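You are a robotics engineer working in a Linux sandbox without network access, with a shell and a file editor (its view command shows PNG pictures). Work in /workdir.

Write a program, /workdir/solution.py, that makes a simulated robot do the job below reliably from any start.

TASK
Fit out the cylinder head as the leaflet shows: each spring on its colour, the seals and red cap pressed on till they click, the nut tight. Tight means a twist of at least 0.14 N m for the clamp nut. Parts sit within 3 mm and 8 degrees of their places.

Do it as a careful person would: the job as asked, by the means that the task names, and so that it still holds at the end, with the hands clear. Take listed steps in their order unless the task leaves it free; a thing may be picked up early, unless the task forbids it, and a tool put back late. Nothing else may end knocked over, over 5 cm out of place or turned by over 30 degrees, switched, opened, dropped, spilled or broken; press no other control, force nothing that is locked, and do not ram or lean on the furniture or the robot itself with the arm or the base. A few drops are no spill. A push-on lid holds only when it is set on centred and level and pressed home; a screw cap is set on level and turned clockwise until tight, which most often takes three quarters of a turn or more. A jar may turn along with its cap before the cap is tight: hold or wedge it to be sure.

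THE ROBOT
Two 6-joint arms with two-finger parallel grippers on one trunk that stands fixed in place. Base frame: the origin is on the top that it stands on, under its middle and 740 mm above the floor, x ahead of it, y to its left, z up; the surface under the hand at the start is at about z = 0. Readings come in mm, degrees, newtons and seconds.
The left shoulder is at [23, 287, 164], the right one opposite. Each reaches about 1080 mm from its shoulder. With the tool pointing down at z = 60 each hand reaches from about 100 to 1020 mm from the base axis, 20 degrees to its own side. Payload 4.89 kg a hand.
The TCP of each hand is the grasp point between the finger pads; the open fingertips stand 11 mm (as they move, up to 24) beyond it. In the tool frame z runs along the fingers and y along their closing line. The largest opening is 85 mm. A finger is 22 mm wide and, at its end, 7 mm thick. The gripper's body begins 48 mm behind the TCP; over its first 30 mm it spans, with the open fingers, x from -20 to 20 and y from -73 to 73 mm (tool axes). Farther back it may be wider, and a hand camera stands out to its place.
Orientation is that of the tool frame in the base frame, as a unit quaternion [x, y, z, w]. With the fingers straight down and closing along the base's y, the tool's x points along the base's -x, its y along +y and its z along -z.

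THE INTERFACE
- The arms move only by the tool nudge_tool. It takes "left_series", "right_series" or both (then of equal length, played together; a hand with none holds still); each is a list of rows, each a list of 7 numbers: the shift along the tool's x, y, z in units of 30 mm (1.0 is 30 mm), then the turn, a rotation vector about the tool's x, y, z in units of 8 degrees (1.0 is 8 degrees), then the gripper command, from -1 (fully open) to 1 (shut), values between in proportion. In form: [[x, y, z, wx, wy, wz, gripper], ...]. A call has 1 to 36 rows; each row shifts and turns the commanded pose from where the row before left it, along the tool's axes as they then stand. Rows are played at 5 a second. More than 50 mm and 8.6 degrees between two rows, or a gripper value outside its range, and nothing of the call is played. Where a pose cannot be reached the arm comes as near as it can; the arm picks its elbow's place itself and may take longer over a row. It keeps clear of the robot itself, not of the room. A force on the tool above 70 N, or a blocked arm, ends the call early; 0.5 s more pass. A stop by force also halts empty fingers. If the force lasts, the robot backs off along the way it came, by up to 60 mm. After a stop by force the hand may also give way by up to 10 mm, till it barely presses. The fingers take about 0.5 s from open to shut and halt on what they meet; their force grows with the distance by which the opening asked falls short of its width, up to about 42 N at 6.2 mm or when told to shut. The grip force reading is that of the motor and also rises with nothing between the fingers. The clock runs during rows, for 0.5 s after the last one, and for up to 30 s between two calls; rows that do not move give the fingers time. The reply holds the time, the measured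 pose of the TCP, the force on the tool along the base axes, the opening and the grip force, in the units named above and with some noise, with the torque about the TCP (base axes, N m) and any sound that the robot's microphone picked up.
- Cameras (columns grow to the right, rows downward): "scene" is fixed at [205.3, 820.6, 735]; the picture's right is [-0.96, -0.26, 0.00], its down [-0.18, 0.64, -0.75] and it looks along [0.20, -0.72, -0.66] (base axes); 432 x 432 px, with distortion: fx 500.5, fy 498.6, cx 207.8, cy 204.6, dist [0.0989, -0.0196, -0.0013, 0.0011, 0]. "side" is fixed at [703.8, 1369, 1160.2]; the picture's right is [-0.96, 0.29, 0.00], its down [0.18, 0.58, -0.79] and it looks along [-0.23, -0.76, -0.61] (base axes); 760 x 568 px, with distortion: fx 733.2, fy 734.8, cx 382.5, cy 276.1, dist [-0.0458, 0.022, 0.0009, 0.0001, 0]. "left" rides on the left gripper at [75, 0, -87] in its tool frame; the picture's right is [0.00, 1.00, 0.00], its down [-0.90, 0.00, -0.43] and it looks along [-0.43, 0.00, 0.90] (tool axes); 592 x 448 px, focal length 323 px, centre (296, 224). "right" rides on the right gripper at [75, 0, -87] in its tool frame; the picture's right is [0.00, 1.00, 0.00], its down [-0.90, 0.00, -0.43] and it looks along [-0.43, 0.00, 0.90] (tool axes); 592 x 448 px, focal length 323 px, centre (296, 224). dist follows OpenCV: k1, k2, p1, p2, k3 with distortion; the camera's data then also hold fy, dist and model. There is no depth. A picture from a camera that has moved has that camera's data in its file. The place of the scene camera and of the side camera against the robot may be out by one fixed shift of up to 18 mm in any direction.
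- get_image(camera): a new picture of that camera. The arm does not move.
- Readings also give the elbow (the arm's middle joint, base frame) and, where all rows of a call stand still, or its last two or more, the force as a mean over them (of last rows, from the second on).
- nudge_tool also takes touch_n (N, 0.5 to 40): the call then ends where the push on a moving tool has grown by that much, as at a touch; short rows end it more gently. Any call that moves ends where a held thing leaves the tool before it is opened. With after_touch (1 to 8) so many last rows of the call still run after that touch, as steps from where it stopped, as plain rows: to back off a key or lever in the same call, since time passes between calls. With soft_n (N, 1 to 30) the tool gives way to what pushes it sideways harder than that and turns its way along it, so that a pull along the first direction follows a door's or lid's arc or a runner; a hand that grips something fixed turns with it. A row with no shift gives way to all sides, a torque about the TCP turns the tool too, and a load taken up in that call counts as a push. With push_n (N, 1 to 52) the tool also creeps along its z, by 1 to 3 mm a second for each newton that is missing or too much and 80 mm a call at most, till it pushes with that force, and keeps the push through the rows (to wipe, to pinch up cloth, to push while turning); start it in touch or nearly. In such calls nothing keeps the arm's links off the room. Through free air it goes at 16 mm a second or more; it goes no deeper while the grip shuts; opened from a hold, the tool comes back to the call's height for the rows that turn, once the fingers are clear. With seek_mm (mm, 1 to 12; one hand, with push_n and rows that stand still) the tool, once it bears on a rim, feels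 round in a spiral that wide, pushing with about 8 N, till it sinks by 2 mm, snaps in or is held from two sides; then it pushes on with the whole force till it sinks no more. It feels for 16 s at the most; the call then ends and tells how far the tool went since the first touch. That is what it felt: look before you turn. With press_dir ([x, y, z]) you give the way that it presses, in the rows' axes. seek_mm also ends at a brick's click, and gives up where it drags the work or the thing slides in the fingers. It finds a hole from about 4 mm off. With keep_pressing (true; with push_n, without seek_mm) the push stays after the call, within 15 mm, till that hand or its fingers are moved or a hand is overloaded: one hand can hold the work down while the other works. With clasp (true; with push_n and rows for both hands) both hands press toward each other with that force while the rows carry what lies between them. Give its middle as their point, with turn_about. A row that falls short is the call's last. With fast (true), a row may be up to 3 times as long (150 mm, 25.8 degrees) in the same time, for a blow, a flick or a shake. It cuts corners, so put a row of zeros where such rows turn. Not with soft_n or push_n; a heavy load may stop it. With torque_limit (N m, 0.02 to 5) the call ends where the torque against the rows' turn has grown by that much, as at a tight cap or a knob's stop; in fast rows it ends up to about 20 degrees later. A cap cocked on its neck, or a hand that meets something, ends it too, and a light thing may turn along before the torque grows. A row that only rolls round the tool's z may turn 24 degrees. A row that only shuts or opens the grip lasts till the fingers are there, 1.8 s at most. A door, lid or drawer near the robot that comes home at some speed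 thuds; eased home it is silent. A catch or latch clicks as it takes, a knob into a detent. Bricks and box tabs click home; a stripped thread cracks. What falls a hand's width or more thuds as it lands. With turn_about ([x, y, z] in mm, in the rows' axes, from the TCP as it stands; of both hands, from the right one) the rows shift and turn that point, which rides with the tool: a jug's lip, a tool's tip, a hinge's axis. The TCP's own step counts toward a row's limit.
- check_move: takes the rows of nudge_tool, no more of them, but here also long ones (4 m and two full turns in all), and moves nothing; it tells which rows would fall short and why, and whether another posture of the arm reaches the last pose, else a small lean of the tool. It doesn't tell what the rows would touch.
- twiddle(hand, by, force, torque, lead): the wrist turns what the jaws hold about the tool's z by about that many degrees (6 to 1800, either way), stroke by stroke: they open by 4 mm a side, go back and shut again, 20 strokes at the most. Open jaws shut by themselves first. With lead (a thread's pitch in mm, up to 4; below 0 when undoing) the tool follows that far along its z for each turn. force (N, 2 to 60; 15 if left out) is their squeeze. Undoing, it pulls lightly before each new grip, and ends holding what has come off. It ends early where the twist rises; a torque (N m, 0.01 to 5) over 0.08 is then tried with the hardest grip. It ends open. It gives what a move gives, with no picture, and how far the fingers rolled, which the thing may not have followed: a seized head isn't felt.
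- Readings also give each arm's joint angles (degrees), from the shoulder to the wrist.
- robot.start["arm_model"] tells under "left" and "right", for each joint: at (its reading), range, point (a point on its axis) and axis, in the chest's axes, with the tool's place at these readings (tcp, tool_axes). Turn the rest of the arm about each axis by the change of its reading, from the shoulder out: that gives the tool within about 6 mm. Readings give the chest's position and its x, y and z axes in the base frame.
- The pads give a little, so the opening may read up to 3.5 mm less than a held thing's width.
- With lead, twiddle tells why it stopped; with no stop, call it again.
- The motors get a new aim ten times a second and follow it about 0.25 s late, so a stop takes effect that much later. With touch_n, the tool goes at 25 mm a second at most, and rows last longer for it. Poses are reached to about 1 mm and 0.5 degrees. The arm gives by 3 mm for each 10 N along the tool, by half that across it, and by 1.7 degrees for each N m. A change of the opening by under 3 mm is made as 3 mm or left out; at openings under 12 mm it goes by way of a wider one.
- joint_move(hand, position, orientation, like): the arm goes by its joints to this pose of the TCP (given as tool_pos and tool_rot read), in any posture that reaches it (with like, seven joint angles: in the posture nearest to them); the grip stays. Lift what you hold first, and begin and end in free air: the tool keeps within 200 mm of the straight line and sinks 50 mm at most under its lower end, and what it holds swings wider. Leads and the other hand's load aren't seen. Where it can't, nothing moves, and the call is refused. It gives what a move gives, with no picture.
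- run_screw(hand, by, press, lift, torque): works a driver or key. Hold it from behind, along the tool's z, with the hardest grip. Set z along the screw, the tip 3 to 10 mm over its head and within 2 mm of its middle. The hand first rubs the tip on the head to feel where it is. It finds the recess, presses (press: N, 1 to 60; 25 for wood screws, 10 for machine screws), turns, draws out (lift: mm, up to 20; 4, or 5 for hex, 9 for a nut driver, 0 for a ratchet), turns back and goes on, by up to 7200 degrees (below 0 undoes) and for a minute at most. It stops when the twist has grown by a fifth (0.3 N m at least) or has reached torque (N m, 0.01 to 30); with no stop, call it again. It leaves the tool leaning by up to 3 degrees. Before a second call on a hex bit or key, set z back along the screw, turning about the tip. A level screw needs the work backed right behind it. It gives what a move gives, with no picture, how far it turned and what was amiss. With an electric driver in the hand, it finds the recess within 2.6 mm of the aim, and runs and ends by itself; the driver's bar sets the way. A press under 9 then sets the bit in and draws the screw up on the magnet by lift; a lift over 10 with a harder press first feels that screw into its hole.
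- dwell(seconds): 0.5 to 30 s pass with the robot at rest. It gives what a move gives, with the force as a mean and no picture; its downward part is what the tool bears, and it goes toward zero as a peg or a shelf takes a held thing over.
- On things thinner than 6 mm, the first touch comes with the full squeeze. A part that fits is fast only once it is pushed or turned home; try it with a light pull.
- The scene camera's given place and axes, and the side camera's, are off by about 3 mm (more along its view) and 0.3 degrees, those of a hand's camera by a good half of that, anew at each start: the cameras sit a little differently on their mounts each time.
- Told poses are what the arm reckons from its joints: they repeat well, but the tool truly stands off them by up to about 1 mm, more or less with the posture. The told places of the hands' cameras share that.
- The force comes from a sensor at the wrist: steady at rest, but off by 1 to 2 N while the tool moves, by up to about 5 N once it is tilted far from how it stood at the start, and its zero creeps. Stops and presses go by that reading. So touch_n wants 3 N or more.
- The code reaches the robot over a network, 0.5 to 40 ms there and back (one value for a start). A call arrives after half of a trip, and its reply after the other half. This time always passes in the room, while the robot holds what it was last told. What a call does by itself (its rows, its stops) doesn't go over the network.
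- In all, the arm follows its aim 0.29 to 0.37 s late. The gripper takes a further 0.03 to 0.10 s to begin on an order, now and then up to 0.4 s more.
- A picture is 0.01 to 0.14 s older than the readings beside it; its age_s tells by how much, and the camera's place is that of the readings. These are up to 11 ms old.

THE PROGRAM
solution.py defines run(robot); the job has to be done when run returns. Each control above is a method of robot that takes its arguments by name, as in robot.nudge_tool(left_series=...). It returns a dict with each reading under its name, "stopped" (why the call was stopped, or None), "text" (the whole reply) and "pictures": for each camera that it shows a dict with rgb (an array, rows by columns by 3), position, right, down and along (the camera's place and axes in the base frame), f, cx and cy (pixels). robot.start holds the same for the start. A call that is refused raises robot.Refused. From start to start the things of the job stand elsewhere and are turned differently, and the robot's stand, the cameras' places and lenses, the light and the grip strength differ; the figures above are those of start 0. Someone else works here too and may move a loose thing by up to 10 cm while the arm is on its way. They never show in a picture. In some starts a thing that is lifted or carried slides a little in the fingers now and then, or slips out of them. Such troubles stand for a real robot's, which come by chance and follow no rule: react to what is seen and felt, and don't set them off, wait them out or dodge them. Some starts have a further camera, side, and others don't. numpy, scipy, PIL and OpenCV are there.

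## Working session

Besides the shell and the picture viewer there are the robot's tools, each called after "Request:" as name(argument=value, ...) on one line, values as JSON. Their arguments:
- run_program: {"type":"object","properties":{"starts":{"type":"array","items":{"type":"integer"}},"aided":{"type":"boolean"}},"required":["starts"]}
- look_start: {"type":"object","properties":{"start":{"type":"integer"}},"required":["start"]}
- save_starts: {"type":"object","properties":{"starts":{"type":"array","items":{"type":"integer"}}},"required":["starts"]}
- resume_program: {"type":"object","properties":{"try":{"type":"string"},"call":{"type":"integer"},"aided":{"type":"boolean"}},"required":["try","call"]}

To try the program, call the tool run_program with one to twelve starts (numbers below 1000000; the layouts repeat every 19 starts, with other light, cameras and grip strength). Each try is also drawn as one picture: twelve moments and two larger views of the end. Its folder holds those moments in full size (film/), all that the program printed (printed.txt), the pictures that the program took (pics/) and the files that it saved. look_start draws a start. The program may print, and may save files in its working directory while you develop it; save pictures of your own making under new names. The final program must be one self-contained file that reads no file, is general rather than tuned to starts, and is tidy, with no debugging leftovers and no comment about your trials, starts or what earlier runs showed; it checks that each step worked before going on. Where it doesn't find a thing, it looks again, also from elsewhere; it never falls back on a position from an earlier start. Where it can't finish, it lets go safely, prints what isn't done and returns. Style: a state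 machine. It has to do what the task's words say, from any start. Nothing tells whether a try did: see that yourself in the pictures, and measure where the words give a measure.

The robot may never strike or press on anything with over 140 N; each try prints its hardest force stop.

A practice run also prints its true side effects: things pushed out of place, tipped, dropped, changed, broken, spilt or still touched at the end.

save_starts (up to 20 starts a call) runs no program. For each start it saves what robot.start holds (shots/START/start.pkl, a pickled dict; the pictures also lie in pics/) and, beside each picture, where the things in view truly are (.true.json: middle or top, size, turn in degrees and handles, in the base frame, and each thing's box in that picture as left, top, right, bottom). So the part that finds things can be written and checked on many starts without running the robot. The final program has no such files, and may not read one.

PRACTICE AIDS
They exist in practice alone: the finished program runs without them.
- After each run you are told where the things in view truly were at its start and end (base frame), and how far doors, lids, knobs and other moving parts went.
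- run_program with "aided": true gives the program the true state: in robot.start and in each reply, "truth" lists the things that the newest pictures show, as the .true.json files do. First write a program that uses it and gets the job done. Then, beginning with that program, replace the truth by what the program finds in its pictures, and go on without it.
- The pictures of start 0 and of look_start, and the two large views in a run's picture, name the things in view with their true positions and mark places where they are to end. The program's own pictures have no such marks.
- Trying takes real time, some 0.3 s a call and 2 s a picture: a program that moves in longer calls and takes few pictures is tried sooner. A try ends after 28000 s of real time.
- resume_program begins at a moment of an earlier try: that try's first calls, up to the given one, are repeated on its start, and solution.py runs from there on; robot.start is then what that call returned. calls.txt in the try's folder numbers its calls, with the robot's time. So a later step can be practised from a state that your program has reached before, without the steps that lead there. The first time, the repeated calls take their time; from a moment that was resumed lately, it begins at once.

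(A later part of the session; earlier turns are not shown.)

```bash
cd /workdir && ls && ls dev src runs && cat src/a_geom.py && cat dev/reach.py && cat solution.py
```

```text
dev
pics
runs
shots
solution.py
src
start0
dev:
ba.py
ba2.py
base.py
cam.py
e0.npy
e_left_a.npy
e_left_b.npy
e_right_a.npy
e_right_b.npy
lay.py
m1.py
m2.py
m3.py
m4.py
mont.py
reach.py
scenes.png
v.png
v2.png

runs:
002_start1
003_start0
004_start0
005_start0
006_start0
007_start0
008_start0
009_start0
010_start0
011_start0
012_start0

src:
a_geom.py
import itertools
from collections import namedtuple

import cv2
import numpy as np
from scipy.ndimage import map_coordinates
from scipy.optimize import least_squares
from scipy.spatial.transform import Rotation

# ---------------------------------------------------------------- geometry

DOWN = np.diag([-1.0, 1.0, -1.0])
UP = np.array([0.0, 0.0, 1.0])


def wrap(angle, period=360.0):
    return (angle + period / 2) % period - period / 2


def unit(angle):
    return np.stack([np.cos(np.radians(angle)), np.sin(np.radians(angle))], -1)


def bearing(v):
    return float(np.degrees(np.arctan2(v[1], v[0])))


def turned(xy, angle):
    c, s = unit(angle)
    return np.asarray(xy, float) @ np.array([[c, s], [-s, c]])


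def distance(a, b):
    return float(np.hypot(a[0] - b[0], a[1] - b[1]))


def pose(xy, z, yaw, pitch=0.0):
    """A hand pose. At yaw 0 the camera looks ahead; pitch swings the fingers that way."""
    return np.array([xy[0], xy[1], z, yaw, pitch], float)


def axes(at):
    return Rotation.from_euler("ZY", [at[3], -at[4]], degrees=True).as_matrix() @ DOWN


def raised(at, dz):
    return at + [0, 0, dz, 0, 0]


def line(a, b, step, turn=7.5):
    n = int(np.ceil(max(1, np.linalg.norm((b - a)[:3]) / step, np.hypot(*(b - a)[3:]) / turn)))
    return list(np.linspace(a, b, n + 1)[1:])

class Arm:
    def __init__(self, robot, side):
        self.robot, self.side, self.last, self.grip = robot, side, robot.start, -1.
        self.sign = 1 if side == 'left' else -1
        self.base = np.array([60., 420 * self.sign])
    @property
    def p(s): return np.array(s.last[s.side + '_tool_pos'], float)
    @property
    def R(s): return Rotation.from_quat(s.last[s.side + '_tool_rot']).as_matrix()
    def heading(self, at):
        w = (at[:3] - 242 * axes(at)[:, 2])[:2] - self.base
        return bearing(w) + self.sign * np.degrees(np.arcsin(min(1, 134 / np.hypot(*w))))
    def at(self):
        R = self.R; yaw = bearing(R[:, 1]) - 90
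        return pose(self.p, self.p[2], yaw, np.degrees(np.arctan2(R[:2, 2] @ unit(yaw), -R[2, 2])))
    def route(self, b, step=45., turn=7.5):
        def polar(at):
            v = at[:2] - self.base; h = self.heading(at)
            return np.array([np.hypot(*v), bearing(v), at[2], bearing(v) + wrap(at[3] - h) + wrap(h - bearing(v)), at[4]])
        a, b = polar(self.at()), polar(b); d = b - a
        n = int(np.ceil(max(1, np.linalg.norm([d[0], np.radians(d[1]) * max(a[0], b[0]), d[2]]) / step, np.hypot(d[3], d[4]) / turn)))
        return [pose(self.base + q[0] * unit(q[1]), *q[2:]) for q in np.linspace(a, b, n + 1)[1:]]
    def rows(self, path):
        p, R, out = self.p, self.R, []
        for at in path:
            R2 = axes(at)
            out.append([float(v) for v in (*(R.T @ (at[:3] - p) / 30), *(Rotation.from_matrix(R.T @ R2).as_rotvec(degrees=True) / 8), self.grip)])
            p, R = at[:3], R2
        return out
    def go(self, b):
        path = self.route(b)
        for i in range(0, len(path), 36):
            self.last = self.robot.nudge_tool(**{self.side + '_series': self.rows(path[i:i + 36])})
        return self.last
    def check(self, path):
        return self.robot.check_move(**{self.side + '_series': self.rows(path)})['text']
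    def park(self, h, r=330, z=420):
        return pose(self.base + r * unit(h - self.sign * np.degrees(np.arcsin(134 / r))), z, h)

def run(robot):
    L, R = Arm(robot, 'left'), Arm(robot, 'right')
    L.grip = 0.3
    L.go(pose((400, 300), 330, 0))
    for h in (30, 0, -60, -110, -140):
        r = R.go(R.park(h)); print('park', h, R.p, r['right_joint angles'], r['right_elbow'], r['text'][-100:] if 'short' in r['text'] else '')
        for xy in ((155, -370), (110, -287), (191, -375), (196, -406), (226, -400), (72, -292), (238, -472), (120, -237)):
            away = bearing(np.array(xy) - R.base); res = []
            for yaw, pitch in ((away + 180, 0), (away + 90, 0), (away - 90, 0), (away + 180, 15)):
                g = pose(xy, 26, yaw, pitch); top = pose(np.array(xy) + 60 * unit(away), 200, yaw, pitch)
                t = L.check(L.route(top, 120, 25) + [raised(g, 60), g])
                res.append('ok' if 'every row' in t else t[t.find('(') + 1:][:70].replace('the arm would meet the ', '').replace('degrees', '')[:42])
            print('  ', xy, res)
    R.go(R.park(-40))
    for rr in (170, 185, 200, 215, 230, 250):
        res = []
        for z in (26, 46, 130, 200):
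            for yaw in (0, 90, 180):
                at = pose(L.base + rr * unit(-40), z, 0); at[3] = L.heading(at) + yaw * 0.9
                t = L.check(L.route(pose(L.base + 330 * unit(-40), z, at[3]), 120, 25) + [at]); res.append(int('every row' in t))
        print('own', rr, res)
    for xy in ((68, 87), (88, 39), (58, 142), (66, 115), (100, 0), (120, 0)):
        res = []
        for yaw in (0, -90, 90, -179):
            t = L.check(L.route(pose(xy, 200, yaw), 120, 25) + [pose(xy, 26, yaw)]); res.append('ok' if 'every row' in t else t[t.find('(') + 1:][:70].replace('the arm would meet the ', '')[:42])
        print('post', xy, res)
import itertools
from collections import namedtuple

import cv2
import numpy as np
from scipy.ndimage import map_coordinates
from scipy.optimize import least_squares
from scipy.spatial.transform import Rotation

# ---------------------------------------------------------------- geometry

DOWN = np.diag([-1.0, 1.0, -1.0])
UP = np.array([0.0, 0.0, 1.0])


def wrap(angle, period=360.0):
    return (angle + period / 2) % period - period / 2


def unit(angle):
    return np.stack([np.cos(np.radians(angle)), np.sin(np.radians(angle))], -1)


def bearing(v):
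    return float(np.degrees(np.arctan2(v[1], v[0])))


def turned(xy, angle):
    c, s = unit(angle)
    return np.asarray(xy, float) @ np.array([[c, s], [-s, c]])


def distance(a, b):
    return float(np.hypot(a[0] - b[0], a[1] - b[1]))


def pose(xy, z, yaw, pitch=0.0):
    """A hand pose. At yaw 0 the camera looks ahead; pitch swings the fingers that way."""
    return np.array([xy[0], xy[1], z, yaw, pitch], float)


def axes(at):
    return Rotation.from_euler("ZY", [at[3], -at[4]], degrees=True).as_matrix() @ DOWN


def raised(at, dz):
    return at + [0, 0, dz, 0, 0]


def line(a, b, step, turn=7.5):
    n = int(np.ceil(max(1, np.linalg.norm((b - a)[:3]) / step, np.hypot(*(b - a)[3:]) / turn)))
    return list(np.linspace(a, b, n + 1)[1:])

class Arm:
    def __init__(self, robot, side):
        self.robot, self.side, self.last, self.grip = robot, side, robot.start, -1.
        self.sign = 1 if side == 'left' else -1
        self.base = np.array([60., 420 * self.sign])
    @property
    def p(s): return np.array(s.last[s.side + '_tool_pos'], float)
    @property
    def R(s): return Rotation.from_quat(s.last[s.side + '_tool_rot']).as_matrix()
    def heading(self, at):
        w = (at[:3] - 242 * axes(at)[:, 2])[:2] - self.base
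        return bearing(w) + self.sign * np.degrees(np.arcsin(min(1, 134 / np.hypot(*w))))
    def at(self):
        R = self.R; yaw = bearing(R[:, 1]) - 90
        return pose(self.p, self.p[2], yaw, np.degrees(np.arctan2(R[:2, 2] @ unit(yaw), -R[2, 2])))
    def route(self, b, step=45., turn=7.5):
        def polar(at):
            v = at[:2] - self.base; h = self.heading(at)
            return np.array([np.hypot(*v), bearing(v), at[2], bearing(v) + wrap(at[3] - h) + wrap(h - bearing(v)), at[4]])
        a, b = polar(self.at()), polar(b); d = b - a
        n = int(np.ceil(max(1, np.linalg.norm([d[0], np.radians(d[1]) * max(a[0], b[0]), d[2]]) / step, np.hypot(d[3], d[4]) / turn)))
        return [pose(self.base + q[0] * unit(q[1]), *q[2:]) for q in np.linspace(a, b, n + 1)[1:]]
    def rows(self, path):
        p, R, out = self.p, self.R, []
        for at in path:
            R2 = axes(at)
            out.append([float(v) for v in (*(R.T @ (at[:3] - p) / 30), *(Rotation.from_matrix(R.T @ R2).as_rotvec(degrees=True) / 8), self.grip)])
            p, R = at[:3], R2
        return out
    def go(self, b):
        path = self.route(b)
        for i in range(0, len(path), 36):
            self.last = self.robot.nudge_tool(**{self.side + '_series': self.rows(path[i:i + 36])})
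        return self.last
    def check(self, path):
        return self.robot.check_move(**{self.side + '_series': self.rows(path)})['text']
    def park(self, h, r=330, z=420):
        return pose(self.base + r * unit(h - self.sign * np.degrees(np.arcsin(134 / r))), z, h)

def run(robot):
    L, R = Arm(robot, 'left'), Arm(robot, 'right')
    L.grip = 0.3
    L.go(pose((400, 300), 330, 0))
    for h in (30, 0, -60, -110, -140):
        r = R.go(R.park(h)); print('park', h, R.p, r['right_joint angles'], r['right_elbow'], r['text'][-100:] if 'short' in r['text'] else '')
        for xy in ((155, -370), (110, -287), (191, -375), (196, -406), (226, -400), (72, -292), (238, -472), (120, -237)):
            away = bearing(np.array(xy) - R.base); res = []
            for yaw, pitch in ((away + 180, 0), (away + 90, 0), (away - 90, 0), (away + 180, 15)):
                g = pose(xy, 26, yaw, pitch); top = pose(np.array(xy) + 60 * unit(away), 200, yaw, pitch)
                t = L.check(L.route(top, 120, 25) + [raised(g, 60), g])
                res.append('ok' if 'every row' in t else t[t.find('(') + 1:][:70].replace('the arm would meet the ', '').replace('degrees', '')[:42])
            print('  ', xy, res)
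    R.go(R.park(-40))
    for rr in (170, 185, 200, 215, 230, 250):
        res = []
        for z in (26, 46, 130, 200):
            for yaw in (0, 90, 180):
                at = pose(L.base + rr * unit(-40), z, 0); at[3] = L.heading(at) + yaw * 0.9
                t = L.check(L.route(pose(L.base + 330 * unit(-40), z, at[3]), 120, 25) + [at]); res.append(int('every row' in t))
        print('own', rr, res)
    for xy in ((68, 87), (88, 39), (58, 142), (66, 115), (100, 0), (120, 0)):
        res = []
        for yaw in (0, -90, 90, -179):
            t = L.check(L.route(pose(xy, 200, yaw), 120, 25) + [pose(xy, 26, yaw)]); res.append('ok' if 'every row' in t else t[t.find('(') + 1:][:70].replace('the arm would meet the ', '')[:42])
        print('post', xy, res)
```

```bash
cd /workdir && cat dev/base.py dev/cam.py dev/lay.py && python dev/lay.py
```

```text
import numpy as np, cv2, pickle
from scipy.spatial.transform import Rotation as Rot

DOWN = np.array([[-1., 0, 0], [0, 1, 0], [0, 0, -1]])
def down(yaw=0., pitch=0.):
    return Rot.from_euler('z', yaw, degrees=True).as_matrix() @ Rot.from_euler('y', -pitch, degrees=True).as_matrix() @ DOWN

class Arm:
    def __init__(s, robot, side):
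        s.robot, s.side, s.grip = robot, side, -1.0
        s.last = robot.start
    @property
    def p(s): return np.array(s.last[s.side + '_tool_pos'], float)
    @property
    def R(s): return Rot.from_quat(s.last[s.side + '_tool_rot']).as_matrix()
    def rows(s, p, R, step=45., turn=8., p0=None, R0=None):
        p0 = s.p if p0 is None else p0; R0 = s.R if R0 is None else R0
        rv = Rot.from_matrix(R0.T @ R).as_rotvec()
        n = int(max(1, np.ceil(np.linalg.norm(p - p0) / step), np.ceil(np.degrees(np.linalg.norm(rv)) / turn)))
        out = []
        for i in range(n):
            Ri = R0 @ Rot.from_rotvec(rv * i / n).as_matrix()
            out.append([*(Ri.T @ (p - p0) / n / 30), *(np.degrees(rv) / n / 8), s.grip])
        return [[float(v) for v in r] for r in out]
    def play(s, rows, **k):
        s.last = s.robot.nudge_tool(**{s.side + '_series': rows}, **k)
        return s.last
    def go(s, p, R=None, step=45., **k):
        R = s.R if R is None else R
        rows = s.rows(np.array(p, float), R, step)
        for i in range(0, len(rows), 36):
            r = s.play(rows[i:i + 36], **k)
        return r
    def pic(s):
        r = s.robot.get_image(camera=s.side)
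        return r

class Rec:
    def __init__(s, robot):
        s.r, s.log, s.start, s.Refused = robot, [], robot.start, robot.Refused
    def __getattr__(s, n):
        def f(**k):
            r = getattr(s.r, n)(**k)
            s.log.append((n, k, r)); return r
        return f
    def save(s):
        pickle.dump((s.start, s.log), open('log.pkl', 'wb'))

def cam_pose(target, dist, yaw, pitch):
    R = down(yaw, pitch)
    along = R @ np.array([-0.43, 0, 0.9]); dn = R @ np.array([-0.9, 0, -0.43])
    ray = along - 0.2 * dn
    ray /= np.linalg.norm(ray)
    c = np.array(target, float) - ray * dist
    return c - R @ np.array([75., 0, -87]), R

def G(w): return float(np.clip(1 - 2 * w / 85., -1, 1))
def TIP(w): return float(np.interp(w, [0, 13, 21.3, 29.5, 38.2, 51.2, 68.2, 85.3], [24.1, 24.4, 24.1, 23.7, 22.7, 20.8, 16.7, 10.9]))
def show(A, tag):
    r = A.last; h = A.side
    extra = {k: v for k, v in r.items() if not k.startswith('stopped') and k not in ('text', 'pictures', 'truth', 't', 'stopped', 'chest position', 'chest axes') and not k.startswith(('left_', 'right_', 'left joints', 'right joints'))}
    print(tag, r['t'], A.p, 'F', r[h + '_wrist_force'], 'T', r[h + '_ft_torque'], 'w', r[h + '_opening'], r[h + '_grip_force'], (r['stopped'] or '')[:90], extra)
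def settle(A, p, R, n=3):
    for i in range(n):
        A.go(p, R)
        if np.linalg.norm(A.p - p) < 0.25: break
def hand(A, w, n=2):
    A.grip = G(w); A.play([[0, 0, 0, 0, 0, 0, A.grip]] * n)

def near(A, name, xy):
    t = [t for t in A.pic()['truth'] if t['name'] == name]
    return min(t, key=lambda t: np.hypot(*(np.array(t['centre'][:2]) - xy)))
def pick(A, name, xy, w, tipz, yaw=0, gw=0, top=200):
    A.go([*A.p[:2], top]); A.go([*xy, top], down(yaw)); A.grip = G(w + 14)
    for i in range(3):
        A.go([*xy, max(90, tipz + 90)], down(yaw)); t = near(A, name, xy); new = np.array(t['centre'][:2])
        if np.linalg.norm(new - xy) < 2 and i: break
        xy = new
    settle(A, np.array([*xy, tipz + TIP(w)]), down(yaw), 2)
    hand(A, gw); show(A, 'grip ' + name)
    A.go([*xy, top]); show(A, 'lift')
    return t
import json, cv2, numpy as np
from scipy.spatial.transform import Rotation as Rot
class Cam:
        s.path=path
        j=json.load(open(path[:-4]+'.json')); s.bgr=cv2.imread(path); s.rgb=s.bgr[:,:,::-1]
        s.p0=np.array(j['position']); R=np.array([j['right'],j['down'],j['along']]).T
        u,_,v=np.linalg.svd(R); s.R0=u@v
        s.f,s.c=j['f'],np.array([j['cx'],j['cy']]); s.fix(np.zeros(6))
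    def fix(s,e):
        s.p=s.p0+s.R0@e[:3]; s.R=s.R0@Rot.from_rotvec(np.radians(e[3:6])).as_matrix()
        s.ff=s.f*(1+(e[6] if len(e)>6 else 0)); return s
    def proj(s,P):
        q=(np.asarray(P,float)-s.p)@s.R
        return q[...,:2]/q[...,2:]*s.ff+s.c-0.5
    def ray(s,uv):
        uv=np.asarray(uv,float); d=np.concatenate([(uv+0.5-s.c)/s.ff,np.ones(uv.shape[:-1]+(1,))],-1)
        return d@s.R.T
    def onz(s,uv,z):
        d=s.ray(uv); return s.p+d*((z-s.p[2])/d[...,2:])
def circ(x,y,z,r,n=72):
    a=np.linspace(0,2*np.pi,n,endpoint=False); return np.c_[x+r*np.cos(a),y+r*np.sin(a),np.full(n,z)]
def overlay(c,curves,box=None,sc=4,col=(0,0,255)):
    pts=[c.proj(k) for k in curves]
    if box is None:
        a=np.vstack(pts); lo=np.floor(a.min(0)-12).astype(int); hi=np.ceil(a.max(0)+12).astype(int)
        box=(max(lo[0],0),max(lo[1],0),min(hi[0],592),min(hi[1],448))
    im=cv2.resize(c.bgr[box[1]:box[3],box[0]:box[2]],None,fx=sc,fy=sc,interpolation=cv2.INTER_CUBIC)
    for p in pts:
        for q in (p-box[:2]+0.5)*sc-0.5:
            cv2.circle(im,(int(round(q[0])),int(round(q[1]))),1,col,-1)
    return im[::-1,::-1].copy()
def tile(ims,cols):
    h=max(i.shape[0] for i in ims);w=max(i.shape[1] for i in ims)
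    ims=[cv2.copyMakeBorder(i,0,h-i.shape[0],0,w-i.shape[1],0) for i in ims]
    while len(ims)%cols: ims.append(np.zeros_like(ims[0]))
    return np.vstack([np.hstack(ims[i:i+cols]) for i in range(0,len(ims),cols)])
import pickle
class LCam(Cam):
    def __init__(s,j,tool=None):
        s.rgb=j['rgb']; s.bgr=s.rgb[:,:,::-1].copy()
        s.p0=np.array(j['position']); R=np.array([j['right'],j['down'],j['along']]).T
        u,_,v=np.linalg.svd(R); s.R0=u@v
        s.f,s.c=j['f'],np.array([j['cx'],j['cy']]); s.fix(np.zeros(6)); s.tool=tool
def loadlog(path):
    st,log=pickle.load(open(path,'rb')); last=st; out=[]
    for n,k,r in log:
        if n=='get_image':
            h=k['camera']; c=LCam(r['pictures'][h],(np.array(last[h+'_tool_pos']),Rot.from_quat(last[h+'_tool_rot']).as_matrix(),last[h+'_opening'])); c.side=h; out.append(c)
        elif 'left_tool_pos' in r: last=r
    return out
import json,glob,pickle,numpy as np,cv2
for s in range(19):
    st=pickle.load(open(f'shots/{s}/start.pkl','rb'))
    th={}
    for f in glob.glob(f'shots/{s}/pics/*.true.json'):
        for t in json.load(open(f))['things']:
            th[(t['name'],tuple(t['centre']))]=t
    print('---',s,list(st['pictures']),st['left_tool_pos'],st['right_tool_pos'],st['chest position'], len(th))
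    names=sorted(set(k[0] for k in th))
    for n in names:
        L=[t for k,t in th.items() if k[0]==n]
        print('  ',n,L[0]['size'],[ (int(t['centre'][0]),int(t['centre'][1]),int(t['foot_top_z'][0])) +((t['tilt'],) if t['tilt'] else ()) for t in L])
ims=[cv2.imread(f'shots/{s}/pics/000_scene.png') for s in range(19)]
print([i.shape for i in ims])
ims=[cv2.resize(i,(432,432)) for i in ims]+[np.zeros((432,432,3),np.uint8)]
cv2.imwrite('dev/scenes.png',np.vstack([np.hstack(ims[i*5:i*5+5]) for i in range(4)]))
--- 0 ['scene', 'right', 'left', 'side'] [542.1, 146.1, 327.9] [568.6, -392.5, 284.3] [-0.0, -0.1, 164.2] 16
   clamp nut [21.0, 21.0, 13.0] [(543, -127, 0)]
   exhaust spring [31.0, 31.0, 44.0] [(244, 260, 0), (277, 405, 0)]
   injector cap [18.0, 18.0, 17.0] [(467, -120, 0)]
   injector clamp [26.0, 86.0, 10.0] [(305, -195, 0)]
   inlet spring [31.0, 31.0, 44.0] [(229, -37, 0), (445, 452, 0)]
   pencil injector [26.0, 26.0, 144.0] [(450, -190, 4)]
   stem seal [17.0, 16.0, 15.0] [(488, -276, 0), (157, -75, 0), (226, -400, 0), (404, -392, 0)]
   valve retainer [32.0, 32.0, 11.0] [(476, 170, 0), (199, 127, 0), (223, 75, 0), (366, 279, 0)]
--- 1 ['scene', 'right', 'left', 'side'] [532.3, 177.5, 344.2] [614.0, -426.0, 356.4] [-0.1, 0.1, 163.8] 16
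   clamp nut [21.0, 21.0, 13.0] [(245, -434, 0)]
   exhaust spring [31.0, 31.0, 44.0] [(243, 107, 0), (101, 177, 0)]
   injector cap [18.0, 18.0, 17.0] [(248, -391, 0)]
   injector clamp [26.0, 86.0, 10.0] [(528, -160, 0)]
   inlet spring [31.0, 31.0, 44.0] [(68, -87, 0), (284, 328, 0)]
   pencil injector [26.0, 26.0, 144.0] [(400, -240, 4)]
   stem seal [17.0, 16.0, 15.0] [(463, -411, 0), (409, -473, 0), (290, -167, 0), (293, -278, 0)]
   valve retainer [32.0, 32.0, 11.0] [(186, -25, 0), (316, 461, 0), (451, 320, 0), (292, 177, 0)]
--- 2 ['scene', 'right', 'left', 'side'] [517.4, 216.8, 355.2] [602.2, -316.3, 323.7] [0.0, -0.1, 163.9] 16
   clamp nut [21.0, 21.0, 13.0] [(347, -288, 0)]
   exhaust spring [31.0, 31.0, 44.0] [(324, 116, 0), (345, 274, 0)]
   injector cap [18.0, 18.0, 17.0] [(110, -168, 0)]
   injector clamp [26.0, 86.0, 10.0] [(440, -453, 0)]
   inlet spring [31.0, 31.0, 44.0] [(253, 203, 0), (160, 8, 0)]
   pencil injector [26.0, 26.0, 144.0] [(400, -240, 4)]
   stem seal [17.0, 16.0, 15.0] [(253, -234, 0), (290, -175, 0), (567, -192, 0), (275, -326, 0)]
   valve retainer [32.0, 32.0, 11.0] [(345, 182, 0), (281, 397, 0), (144, 76, 0), (139, 220, 0)]
--- 3 ['scene', 'right', 'left', 'side'] [557.4, 258.5, 323.4] [548.8, -119.5, 300.9] [0.0, 0.1, 164.2] 16
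   clamp nut [21.0, 21.0, 13.0] [(402, -270, 0)]
   exhaust spring [31.0, 31.0, 44.0] [(532, 284, 0), (192, 193, 0)]
   injector cap [18.0, 18.0, 17.0] [(501, -102, 0)]
   injector clamp [26.0, 86.0, 10.0] [(234, -372, 0)]
   inlet spring [31.0, 31.0, 44.0] [(423, 134, 0), (178, 1, 0)]
   pencil injector [26.0, 26.0, 144.0] [(450, -190, 4)]
   stem seal [17.0, 16.0, 15.0] [(237, -110, 0), (279, -143, 0), (548, 29, 0), (482, -58, 0)]
   valve retainer [32.0, 32.0, 11.0] [(558, -94, 0), (417, 389, 0), (236, 362, 0), (490, 187, 0)]
--- 4 ['scene', 'right', 'left', 'side'] [525.8, 195.9, 338.2] [625.9, -276.5, 303.9] [0.0, -0.0, 164.2] 16
   clamp nut [21.0, 21.0, 13.0] [(507, -262, 0)]
   exhaust spring [31.0, 31.0, 44.0] [(358, 286, 0), (529, 345, 0)]
   injector cap [18.0, 18.0, 17.0] [(137, -186, 0)]
   injector clamp [26.0, 86.0, 10.0] [(162, -57, 0)]
   inlet spring [31.0, 31.0, 44.0] [(281, 176, 0), (497, 169, 0)]
   pencil injector [26.0, 26.0, 144.0] [(450, -290, 4)]
   stem seal [17.0, 16.0, 15.0] [(402, -232, 0), (328, -398, 0), (190, -261, 0), (563, -311, 0)]
   valve retainer [32.0, 32.0, 11.0] [(505, -51, 0), (467, 30, 0), (394, 128, 0), (285, 241, 0)]
--- 5 ['scene', 'right', 'left', 'side'] [566.8, 203.6, 262.5] [550.6, -273.5, 325.0] [-0.2, 0.1, 164.1] 16
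   clamp nut [21.0, 21.0, 13.0] [(294, -318, 0)]
   exhaust spring [31.0, 31.0, 44.0] [(289, 267, 0), (456, 191, 0)]
   injector cap [18.0, 18.0, 17.0] [(253, -292, 0)]
   injector clamp [26.0, 86.0, 10.0] [(173, 36, 0)]
   inlet spring [31.0, 31.0, 44.0] [(308, 405, 0), (330, 106, 0)]
   pencil injector [26.0, 26.0, 144.0] [(400, -240, 4)]
   stem seal [17.0, 16.0, 15.0] [(219, 76, 0), (171, -219, 0), (110, -287, 0), (191, -375, 0)]
   valve retainer [32.0, 32.0, 11.0] [(182, 343, 0), (451, -47, 0), (464, 41, 0), (435, 363, 0)]
--- 6 ['scene', 'right', 'left', 'side'] [550.7, 106.9, 286.2] [577.5, -391.8, 294.3] [-0.1, -0.2, 164.2] 16
   clamp nut [21.0, 21.0, 13.0] [(476, -231, 0)]
   exhaust spring [31.0, 31.0, 44.0] [(486, 226, 0), (417, 39, 0)]
   injector cap [18.0, 18.0, 17.0] [(408, -265, 0)]
   injector clamp [26.0, 86.0, 10.0] [(272, -311, 0)]
   inlet spring [31.0, 31.0, 44.0] [(522, 37, 0), (352, 63, 0)]
   pencil injector [26.0, 26.0, 144.0] [(450, -290, 4)]
   stem seal [17.0, 16.0, 15.0] [(256, -427, 0), (311, -244, 0), (517, -18, 0), (376, -347, 0)]
   valve retainer [32.0, 32.0, 11.0] [(311, 228, 0), (484, 126, 0), (403, 154, 0), (244, 177, 0)]
--- 7 ['scene', 'right', 'left', 'side'] [505.2, 243.9, 350.4] [599.7, -205.6, 303.5] [0.1, 0.0, 163.9] 16
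   clamp nut [21.0, 21.0, 13.0] [(337, -270, 0)]
   exhaust spring [31.0, 31.0, 44.0] [(373, 145, 0), (301, 197, 0)]
   injector cap [18.0, 18.0, 17.0] [(400, -132, 0)]
   injector clamp [26.0, 86.0, 10.0] [(573, -130, 0)]
   inlet spring [31.0, 31.0, 44.0] [(244, 302, 0), (346, 371, 0)]
   pencil injector [26.0, 26.0, 144.0] [(450, -190, 4)]
   stem seal [17.0, 16.0, 15.0] [(277, -245, 0), (155, -370, 0), (487, -369, 0), (357, -199, 0)]
   valve retainer [32.0, 32.0, 11.0] [(264, -144, 0), (347, 437, 0), (371, 288, 0), (499, 230, 0)]
--- 8 ['scene', 'right', 'left', 'side'] [648.8, 414.2, 310.5] [532.7, -175.9, 269.8] [-0.1, -0.0, 164.1] 16
   clamp nut [21.0, 21.0, 13.0] [(261, -173, 0)]
   exhaust spring [31.0, 31.0, 44.0] [(403, 191, 0), (279, 270, 0)]
   injector cap [18.0, 18.0, 17.0] [(448, -375, 0)]
   injector clamp [26.0, 86.0, 10.0] [(546, -152, 0)]
   inlet spring [31.0, 31.0, 44.0] [(305, 416, 0), (167, 222, 0)]
   pencil injector [26.0, 26.0, 144.0] [(450, -140, 4)]
   stem seal [17.0, 16.0, 15.0] [(442, -208, 0), (315, -113, 0), (358, -302, 0), (227, -304, 0)]
   valve retainer [32.0, 32.0, 11.0] [(185, -121, 0), (462, 370, 0), (320, 177, 0), (387, 247, 0)]
--- 9 ['scene', 'right', 'left', 'side'] [538.5, 155.6, 269.2] [635.1, -416.5, 306.3] [-0.1, -0.1, 164.0] 16
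   clamp nut [21.0, 21.0, 13.0] [(480, -390, 0)]
   exhaust spring [31.0, 31.0, 44.0] [(238, 192, 0), (210, 308, 0)]
   injector cap [18.0, 18.0, 17.0] [(223, -83, 0)]
   injector clamp [26.0, 86.0, 10.0] [(519, -2, 0)]
   inlet spring [31.0, 31.0, 44.0] [(488, -231, 0), (280, 65, 0)]
   pencil injector [26.0, 26.0, 144.0] [(450, -290, 4)]
   stem seal [17.0, 16.0, 15.0] [(297, -439, 0), (509, -308, 0), (194, -175, 0), (545, -330, 0)]
   valve retainer [32.0, 32.0, 11.0] [(533, 254, 0), (514, -161, 0), (328, 136, 0), (467, 170, 0)]
--- 10 ['scene', 'right', 'left', 'side'] [639.3, 99.8, 268.9] [538.7, -485.2, 340.1] [-0.0, 0.1, 164.0] 16
   clamp nut [21.0, 21.0, 13.0] [(256, -160, 0)]
   exhaust spring [31.0, 31.0, 44.0] [(324, 187, 0), (126, -48, 0)]
   injector cap [18.0, 18.0, 17.0] [(520, -332, 0)]
   injector clamp [26.0, 86.0, 10.0] [(286, -289, 0)]
   inlet spring [31.0, 31.0, 44.0] [(333, 68, 0), (469, 35, 0)]
   pencil injector [26.0, 26.0, 144.0] [(450, -290, 4)]
   stem seal [17.0, 16.0, 15.0] [(402, -232, 0), (391, -503, 0), (168, -257, 0), (445, -451, 0)]
   valve retainer [32.0, 32.0, 11.0] [(394, 274, 0), (342, 378, 0), (398, 31, 0), (211, 245, 0)]
--- 11 ['scene', 'right', 'left', 'side'] [457.7, 323.8, 367.0] [551.8, -101.0, 293.1] [-0.0, 0.2, 163.9] 16
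   clamp nut [21.0, 21.0, 13.0] [(545, -234, 0)]
   exhaust spring [31.0, 31.0, 44.0] [(238, 472, 0), (363, 486, 0)]
   injector cap [18.0, 18.0, 17.0] [(229, -415, 0)]
   injector clamp [26.0, 86.0, 10.0] [(322, -119, 0)]
   inlet spring [31.0, 31.0, 44.0] [(352, 171, 0), (204, 237, 0)]
   pencil injector [26.0, 26.0, 144.0] [(450, -190, 4)]
   stem seal [17.0, 16.0, 15.0] [(237, -332, 0), (350, -214, 0), (196, -102, 0), (444, -130, 0)]
   valve retainer [32.0, 32.0, 11.0] [(419, 427, 0), (341, 339, 0), (316, 246, 0), (424, 262, 0)]
--- 12 ['scene', 'right', 'left', 'side'] [549.1, 116.9, 301.5] [515.9, -311.0, 298.9] [0.2, -0.2, 163.9] 16
   clamp nut [21.0, 21.0, 13.0] [(215, -178, 0)]
   exhaust spring [31.0, 31.0, 44.0] [(404, 81, 0), (387, 421, 0)]
   injector cap [18.0, 18.0, 17.0] [(221, -237, 0)]
   injector clamp [26.0, 86.0, 10.0] [(522, -292, 0)]
   inlet spring [31.0, 31.0, 44.0] [(507, 145, 0), (208, 202, 0)]
   pencil injector [26.0, 26.0, 144.0] [(450, -290, 4)]
   stem seal [17.0, 16.0, 15.0] [(324, -218, 0), (322, -455, 0), (254, -338, 0), (314, -371, 0)]
   valve retainer [32.0, 32.0, 11.0] [(280, 209, 0), (159, 65, 0), (505, 8, 0), (243, 45, 0)]
--- 13 ['scene', 'right', 'left', 'side'] [498.6, 346.4, 328.8] [546.6, -127.3, 346.3] [-0.0, 0.1, 163.9] 16
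   clamp nut [21.0, 21.0, 13.0] [(192, -232, 0)]
   exhaust spring [31.0, 31.0, 44.0] [(421, 143, 0), (283, 262, 0)]
   injector cap [18.0, 18.0, 17.0] [(415, -89, 0)]
   injector clamp [26.0, 86.0, 10.0] [(315, -310, 0)]
   inlet spring [31.0, 31.0, 44.0] [(242, 179, 0), (117, -26, 0)]
   pencil injector [26.0, 26.0, 144.0] [(350, -190, 4)]
   stem seal [17.0, 16.0, 15.0] [(270, -407, 0), (69, -120, 0), (121, -108, 0), (178, -310, 0)]
   valve retainer [32.0, 32.0, 11.0] [(66, 115, 0), (334, 335, 0), (355, 189, 0), (462, 414, 0)]
--- 14 ['scene', 'right', 'left', 'side'] [560.7, -8.1, 327.1] [443.8, -404.8, 273.5] [0.2, -0.1, 164.0] 16
   clamp nut [21.0, 21.0, 13.0] [(323, -275, 0)]
   exhaust spring [31.0, 31.0, 44.0] [(499, 166, 0), (316, 404, 0)]
   injector cap [18.0, 18.0, 17.0] [(303, -472, 0)]
   injector clamp [26.0, 86.0, 10.0] [(501, -342, 0)]
   inlet spring [31.0, 31.0, 44.0] [(454, -233, 0), (175, 59, 0)]
   pencil injector [26.0, 26.0, 144.0] [(400, -290, 4)]
   stem seal [17.0, 16.0, 15.0] [(264, -235, 0), (371, -465, 0), (251, -336, 0), (379, -361, 0)]
   valve retainer [32.0, 32.0, 11.0] [(403, 284, 0), (226, 214, 0), (326, 169, 0), (92, 79, 0)]
--- 15 ['scene', 'right', 'left', 'side'] [588.9, 276.6, 286.8] [507.9, -238.5, 343.8] [-0.1, -0.0, 164.3] 16
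   clamp nut [21.0, 21.0, 13.0] [(377, -270, 0)]
   exhaust spring [31.0, 31.0, 44.0] [(193, -71, 0), (364, 184, 0)]
   injector cap [18.0, 18.0, 17.0] [(186, -226, 0)]
   injector clamp [26.0, 86.0, 10.0] [(560, -58, 0)]
   inlet spring [31.0, 31.0, 44.0] [(424, 143, 0), (120, 237, 0)]
   pencil injector [26.0, 26.0, 144.0] [(450, -190, 4)]
   stem seal [17.0, 16.0, 15.0] [(449, -392, 0), (399, -406, 0), (428, -255, 0), (261, -112, 0)]
   valve retainer [32.0, 32.0, 11.0] [(193, 22, 0), (460, 246, 0), (195, 344, 0), (204, 151, 0)]
--- 16 ['scene', 'right', 'left', 'side'] [602.0, 221.0, 266.9] [595.9, -366.3, 294.9] [-0.1, -0.0, 164.1] 16
   clamp nut [21.0, 21.0, 13.0] [(418, -144, 0)]
   exhaust spring [31.0, 31.0, 44.0] [(152, 226, 0), (445, 228, 0)]
   injector cap [18.0, 18.0, 17.0] [(439, -294, 0)]
   injector clamp [26.0, 86.0, 10.0] [(196, -406, 0)]
   inlet spring [31.0, 31.0, 44.0] [(375, 339, 0), (267, 259, 0)]
   pencil injector [26.0, 26.0, 144.0] [(450, -190, 4)]
   stem seal [17.0, 16.0, 15.0] [(502, -107, 0), (215, -61, 0), (560, -150, 0), (215, -251, 0)]
   valve retainer [32.0, 32.0, 11.0] [(251, 193, 0), (169, 121, 0), (227, 79, 0), (542, 164, 0)]
--- 17 ['scene', 'right', 'left', 'side'] [524.4, 199.8, 353.0] [602.5, -173.5, 307.2] [0.0, -0.0, 163.9] 16
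   clamp nut [21.0, 21.0, 13.0] [(88, -39, 0)]
   exhaust spring [31.0, 31.0, 44.0] [(72, 292, 0), (328, 257, 0)]
   injector cap [18.0, 18.0, 17.0] [(426, -360, 0)]
   injector clamp [26.0, 86.0, 10.0] [(532, -190, 0)]
   inlet spring [31.0, 31.0, 44.0] [(356, 138, 0), (257, 295, 0)]
   pencil injector [26.0, 26.0, 144.0] [(350, -190, 4)]
   stem seal [17.0, 16.0, 15.0] [(133, -107, 0), (314, -336, 0), (270, -209, 0), (438, -93, 0)]
   valve retainer [32.0, 32.0, 11.0] [(191, 298, 0), (227, 435, 0), (295, 363, 0), (230, 151, 0)]
--- 18 ['scene', 'right', 'left', 'side'] [622.5, 304.5, 280.4] [544.7, -133.6, 264.3] [-0.1, 0.0, 164.0] 15
   clamp nut [21.0, 21.0, 13.0] [(308, -37, 0)]
   exhaust spring [31.0, 31.0, 44.0] [(229, 270, 0)]
   injector cap [18.0, 18.0, 17.0] [(129, -219, 0)]
   injector clamp [26.0, 86.0, 10.0] [(340, -255, 0)]
   inlet spring [31.0, 31.0, 44.0] [(172, 142, 0), (297, 168, 0)]
   leaflet [420.0, 193.0, 265.0] [(492, 168, 0)]
   pencil injector [26.0, 26.0, 144.0] [(250, -190, 4)]
   stem seal [17.0, 16.0, 15.0] [(295, -455, 0), (303, -115, 0), (313, -187, 0)]
   valve retainer [32.0, 32.0, 11.0] [(252, -131, 0), (309, 341, 0), (295, 223, 0), (58, 142, 0)]
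[(432, 432, 3), (432, 432, 3), (432, 432, 3), (432, 432, 3), (432, 432, 3), (432, 432, 3), (432, 432, 3), (432, 432, 3), (432, 432, 3), (432, 432, 3), (432, 432, 3), (432, 432, 3), (432, 432, 3), (432, 432, 3), (432, 432, 3), (432, 432, 3), (432, 432, 3), (432, 432, 3), (432, 432, 3)]
```

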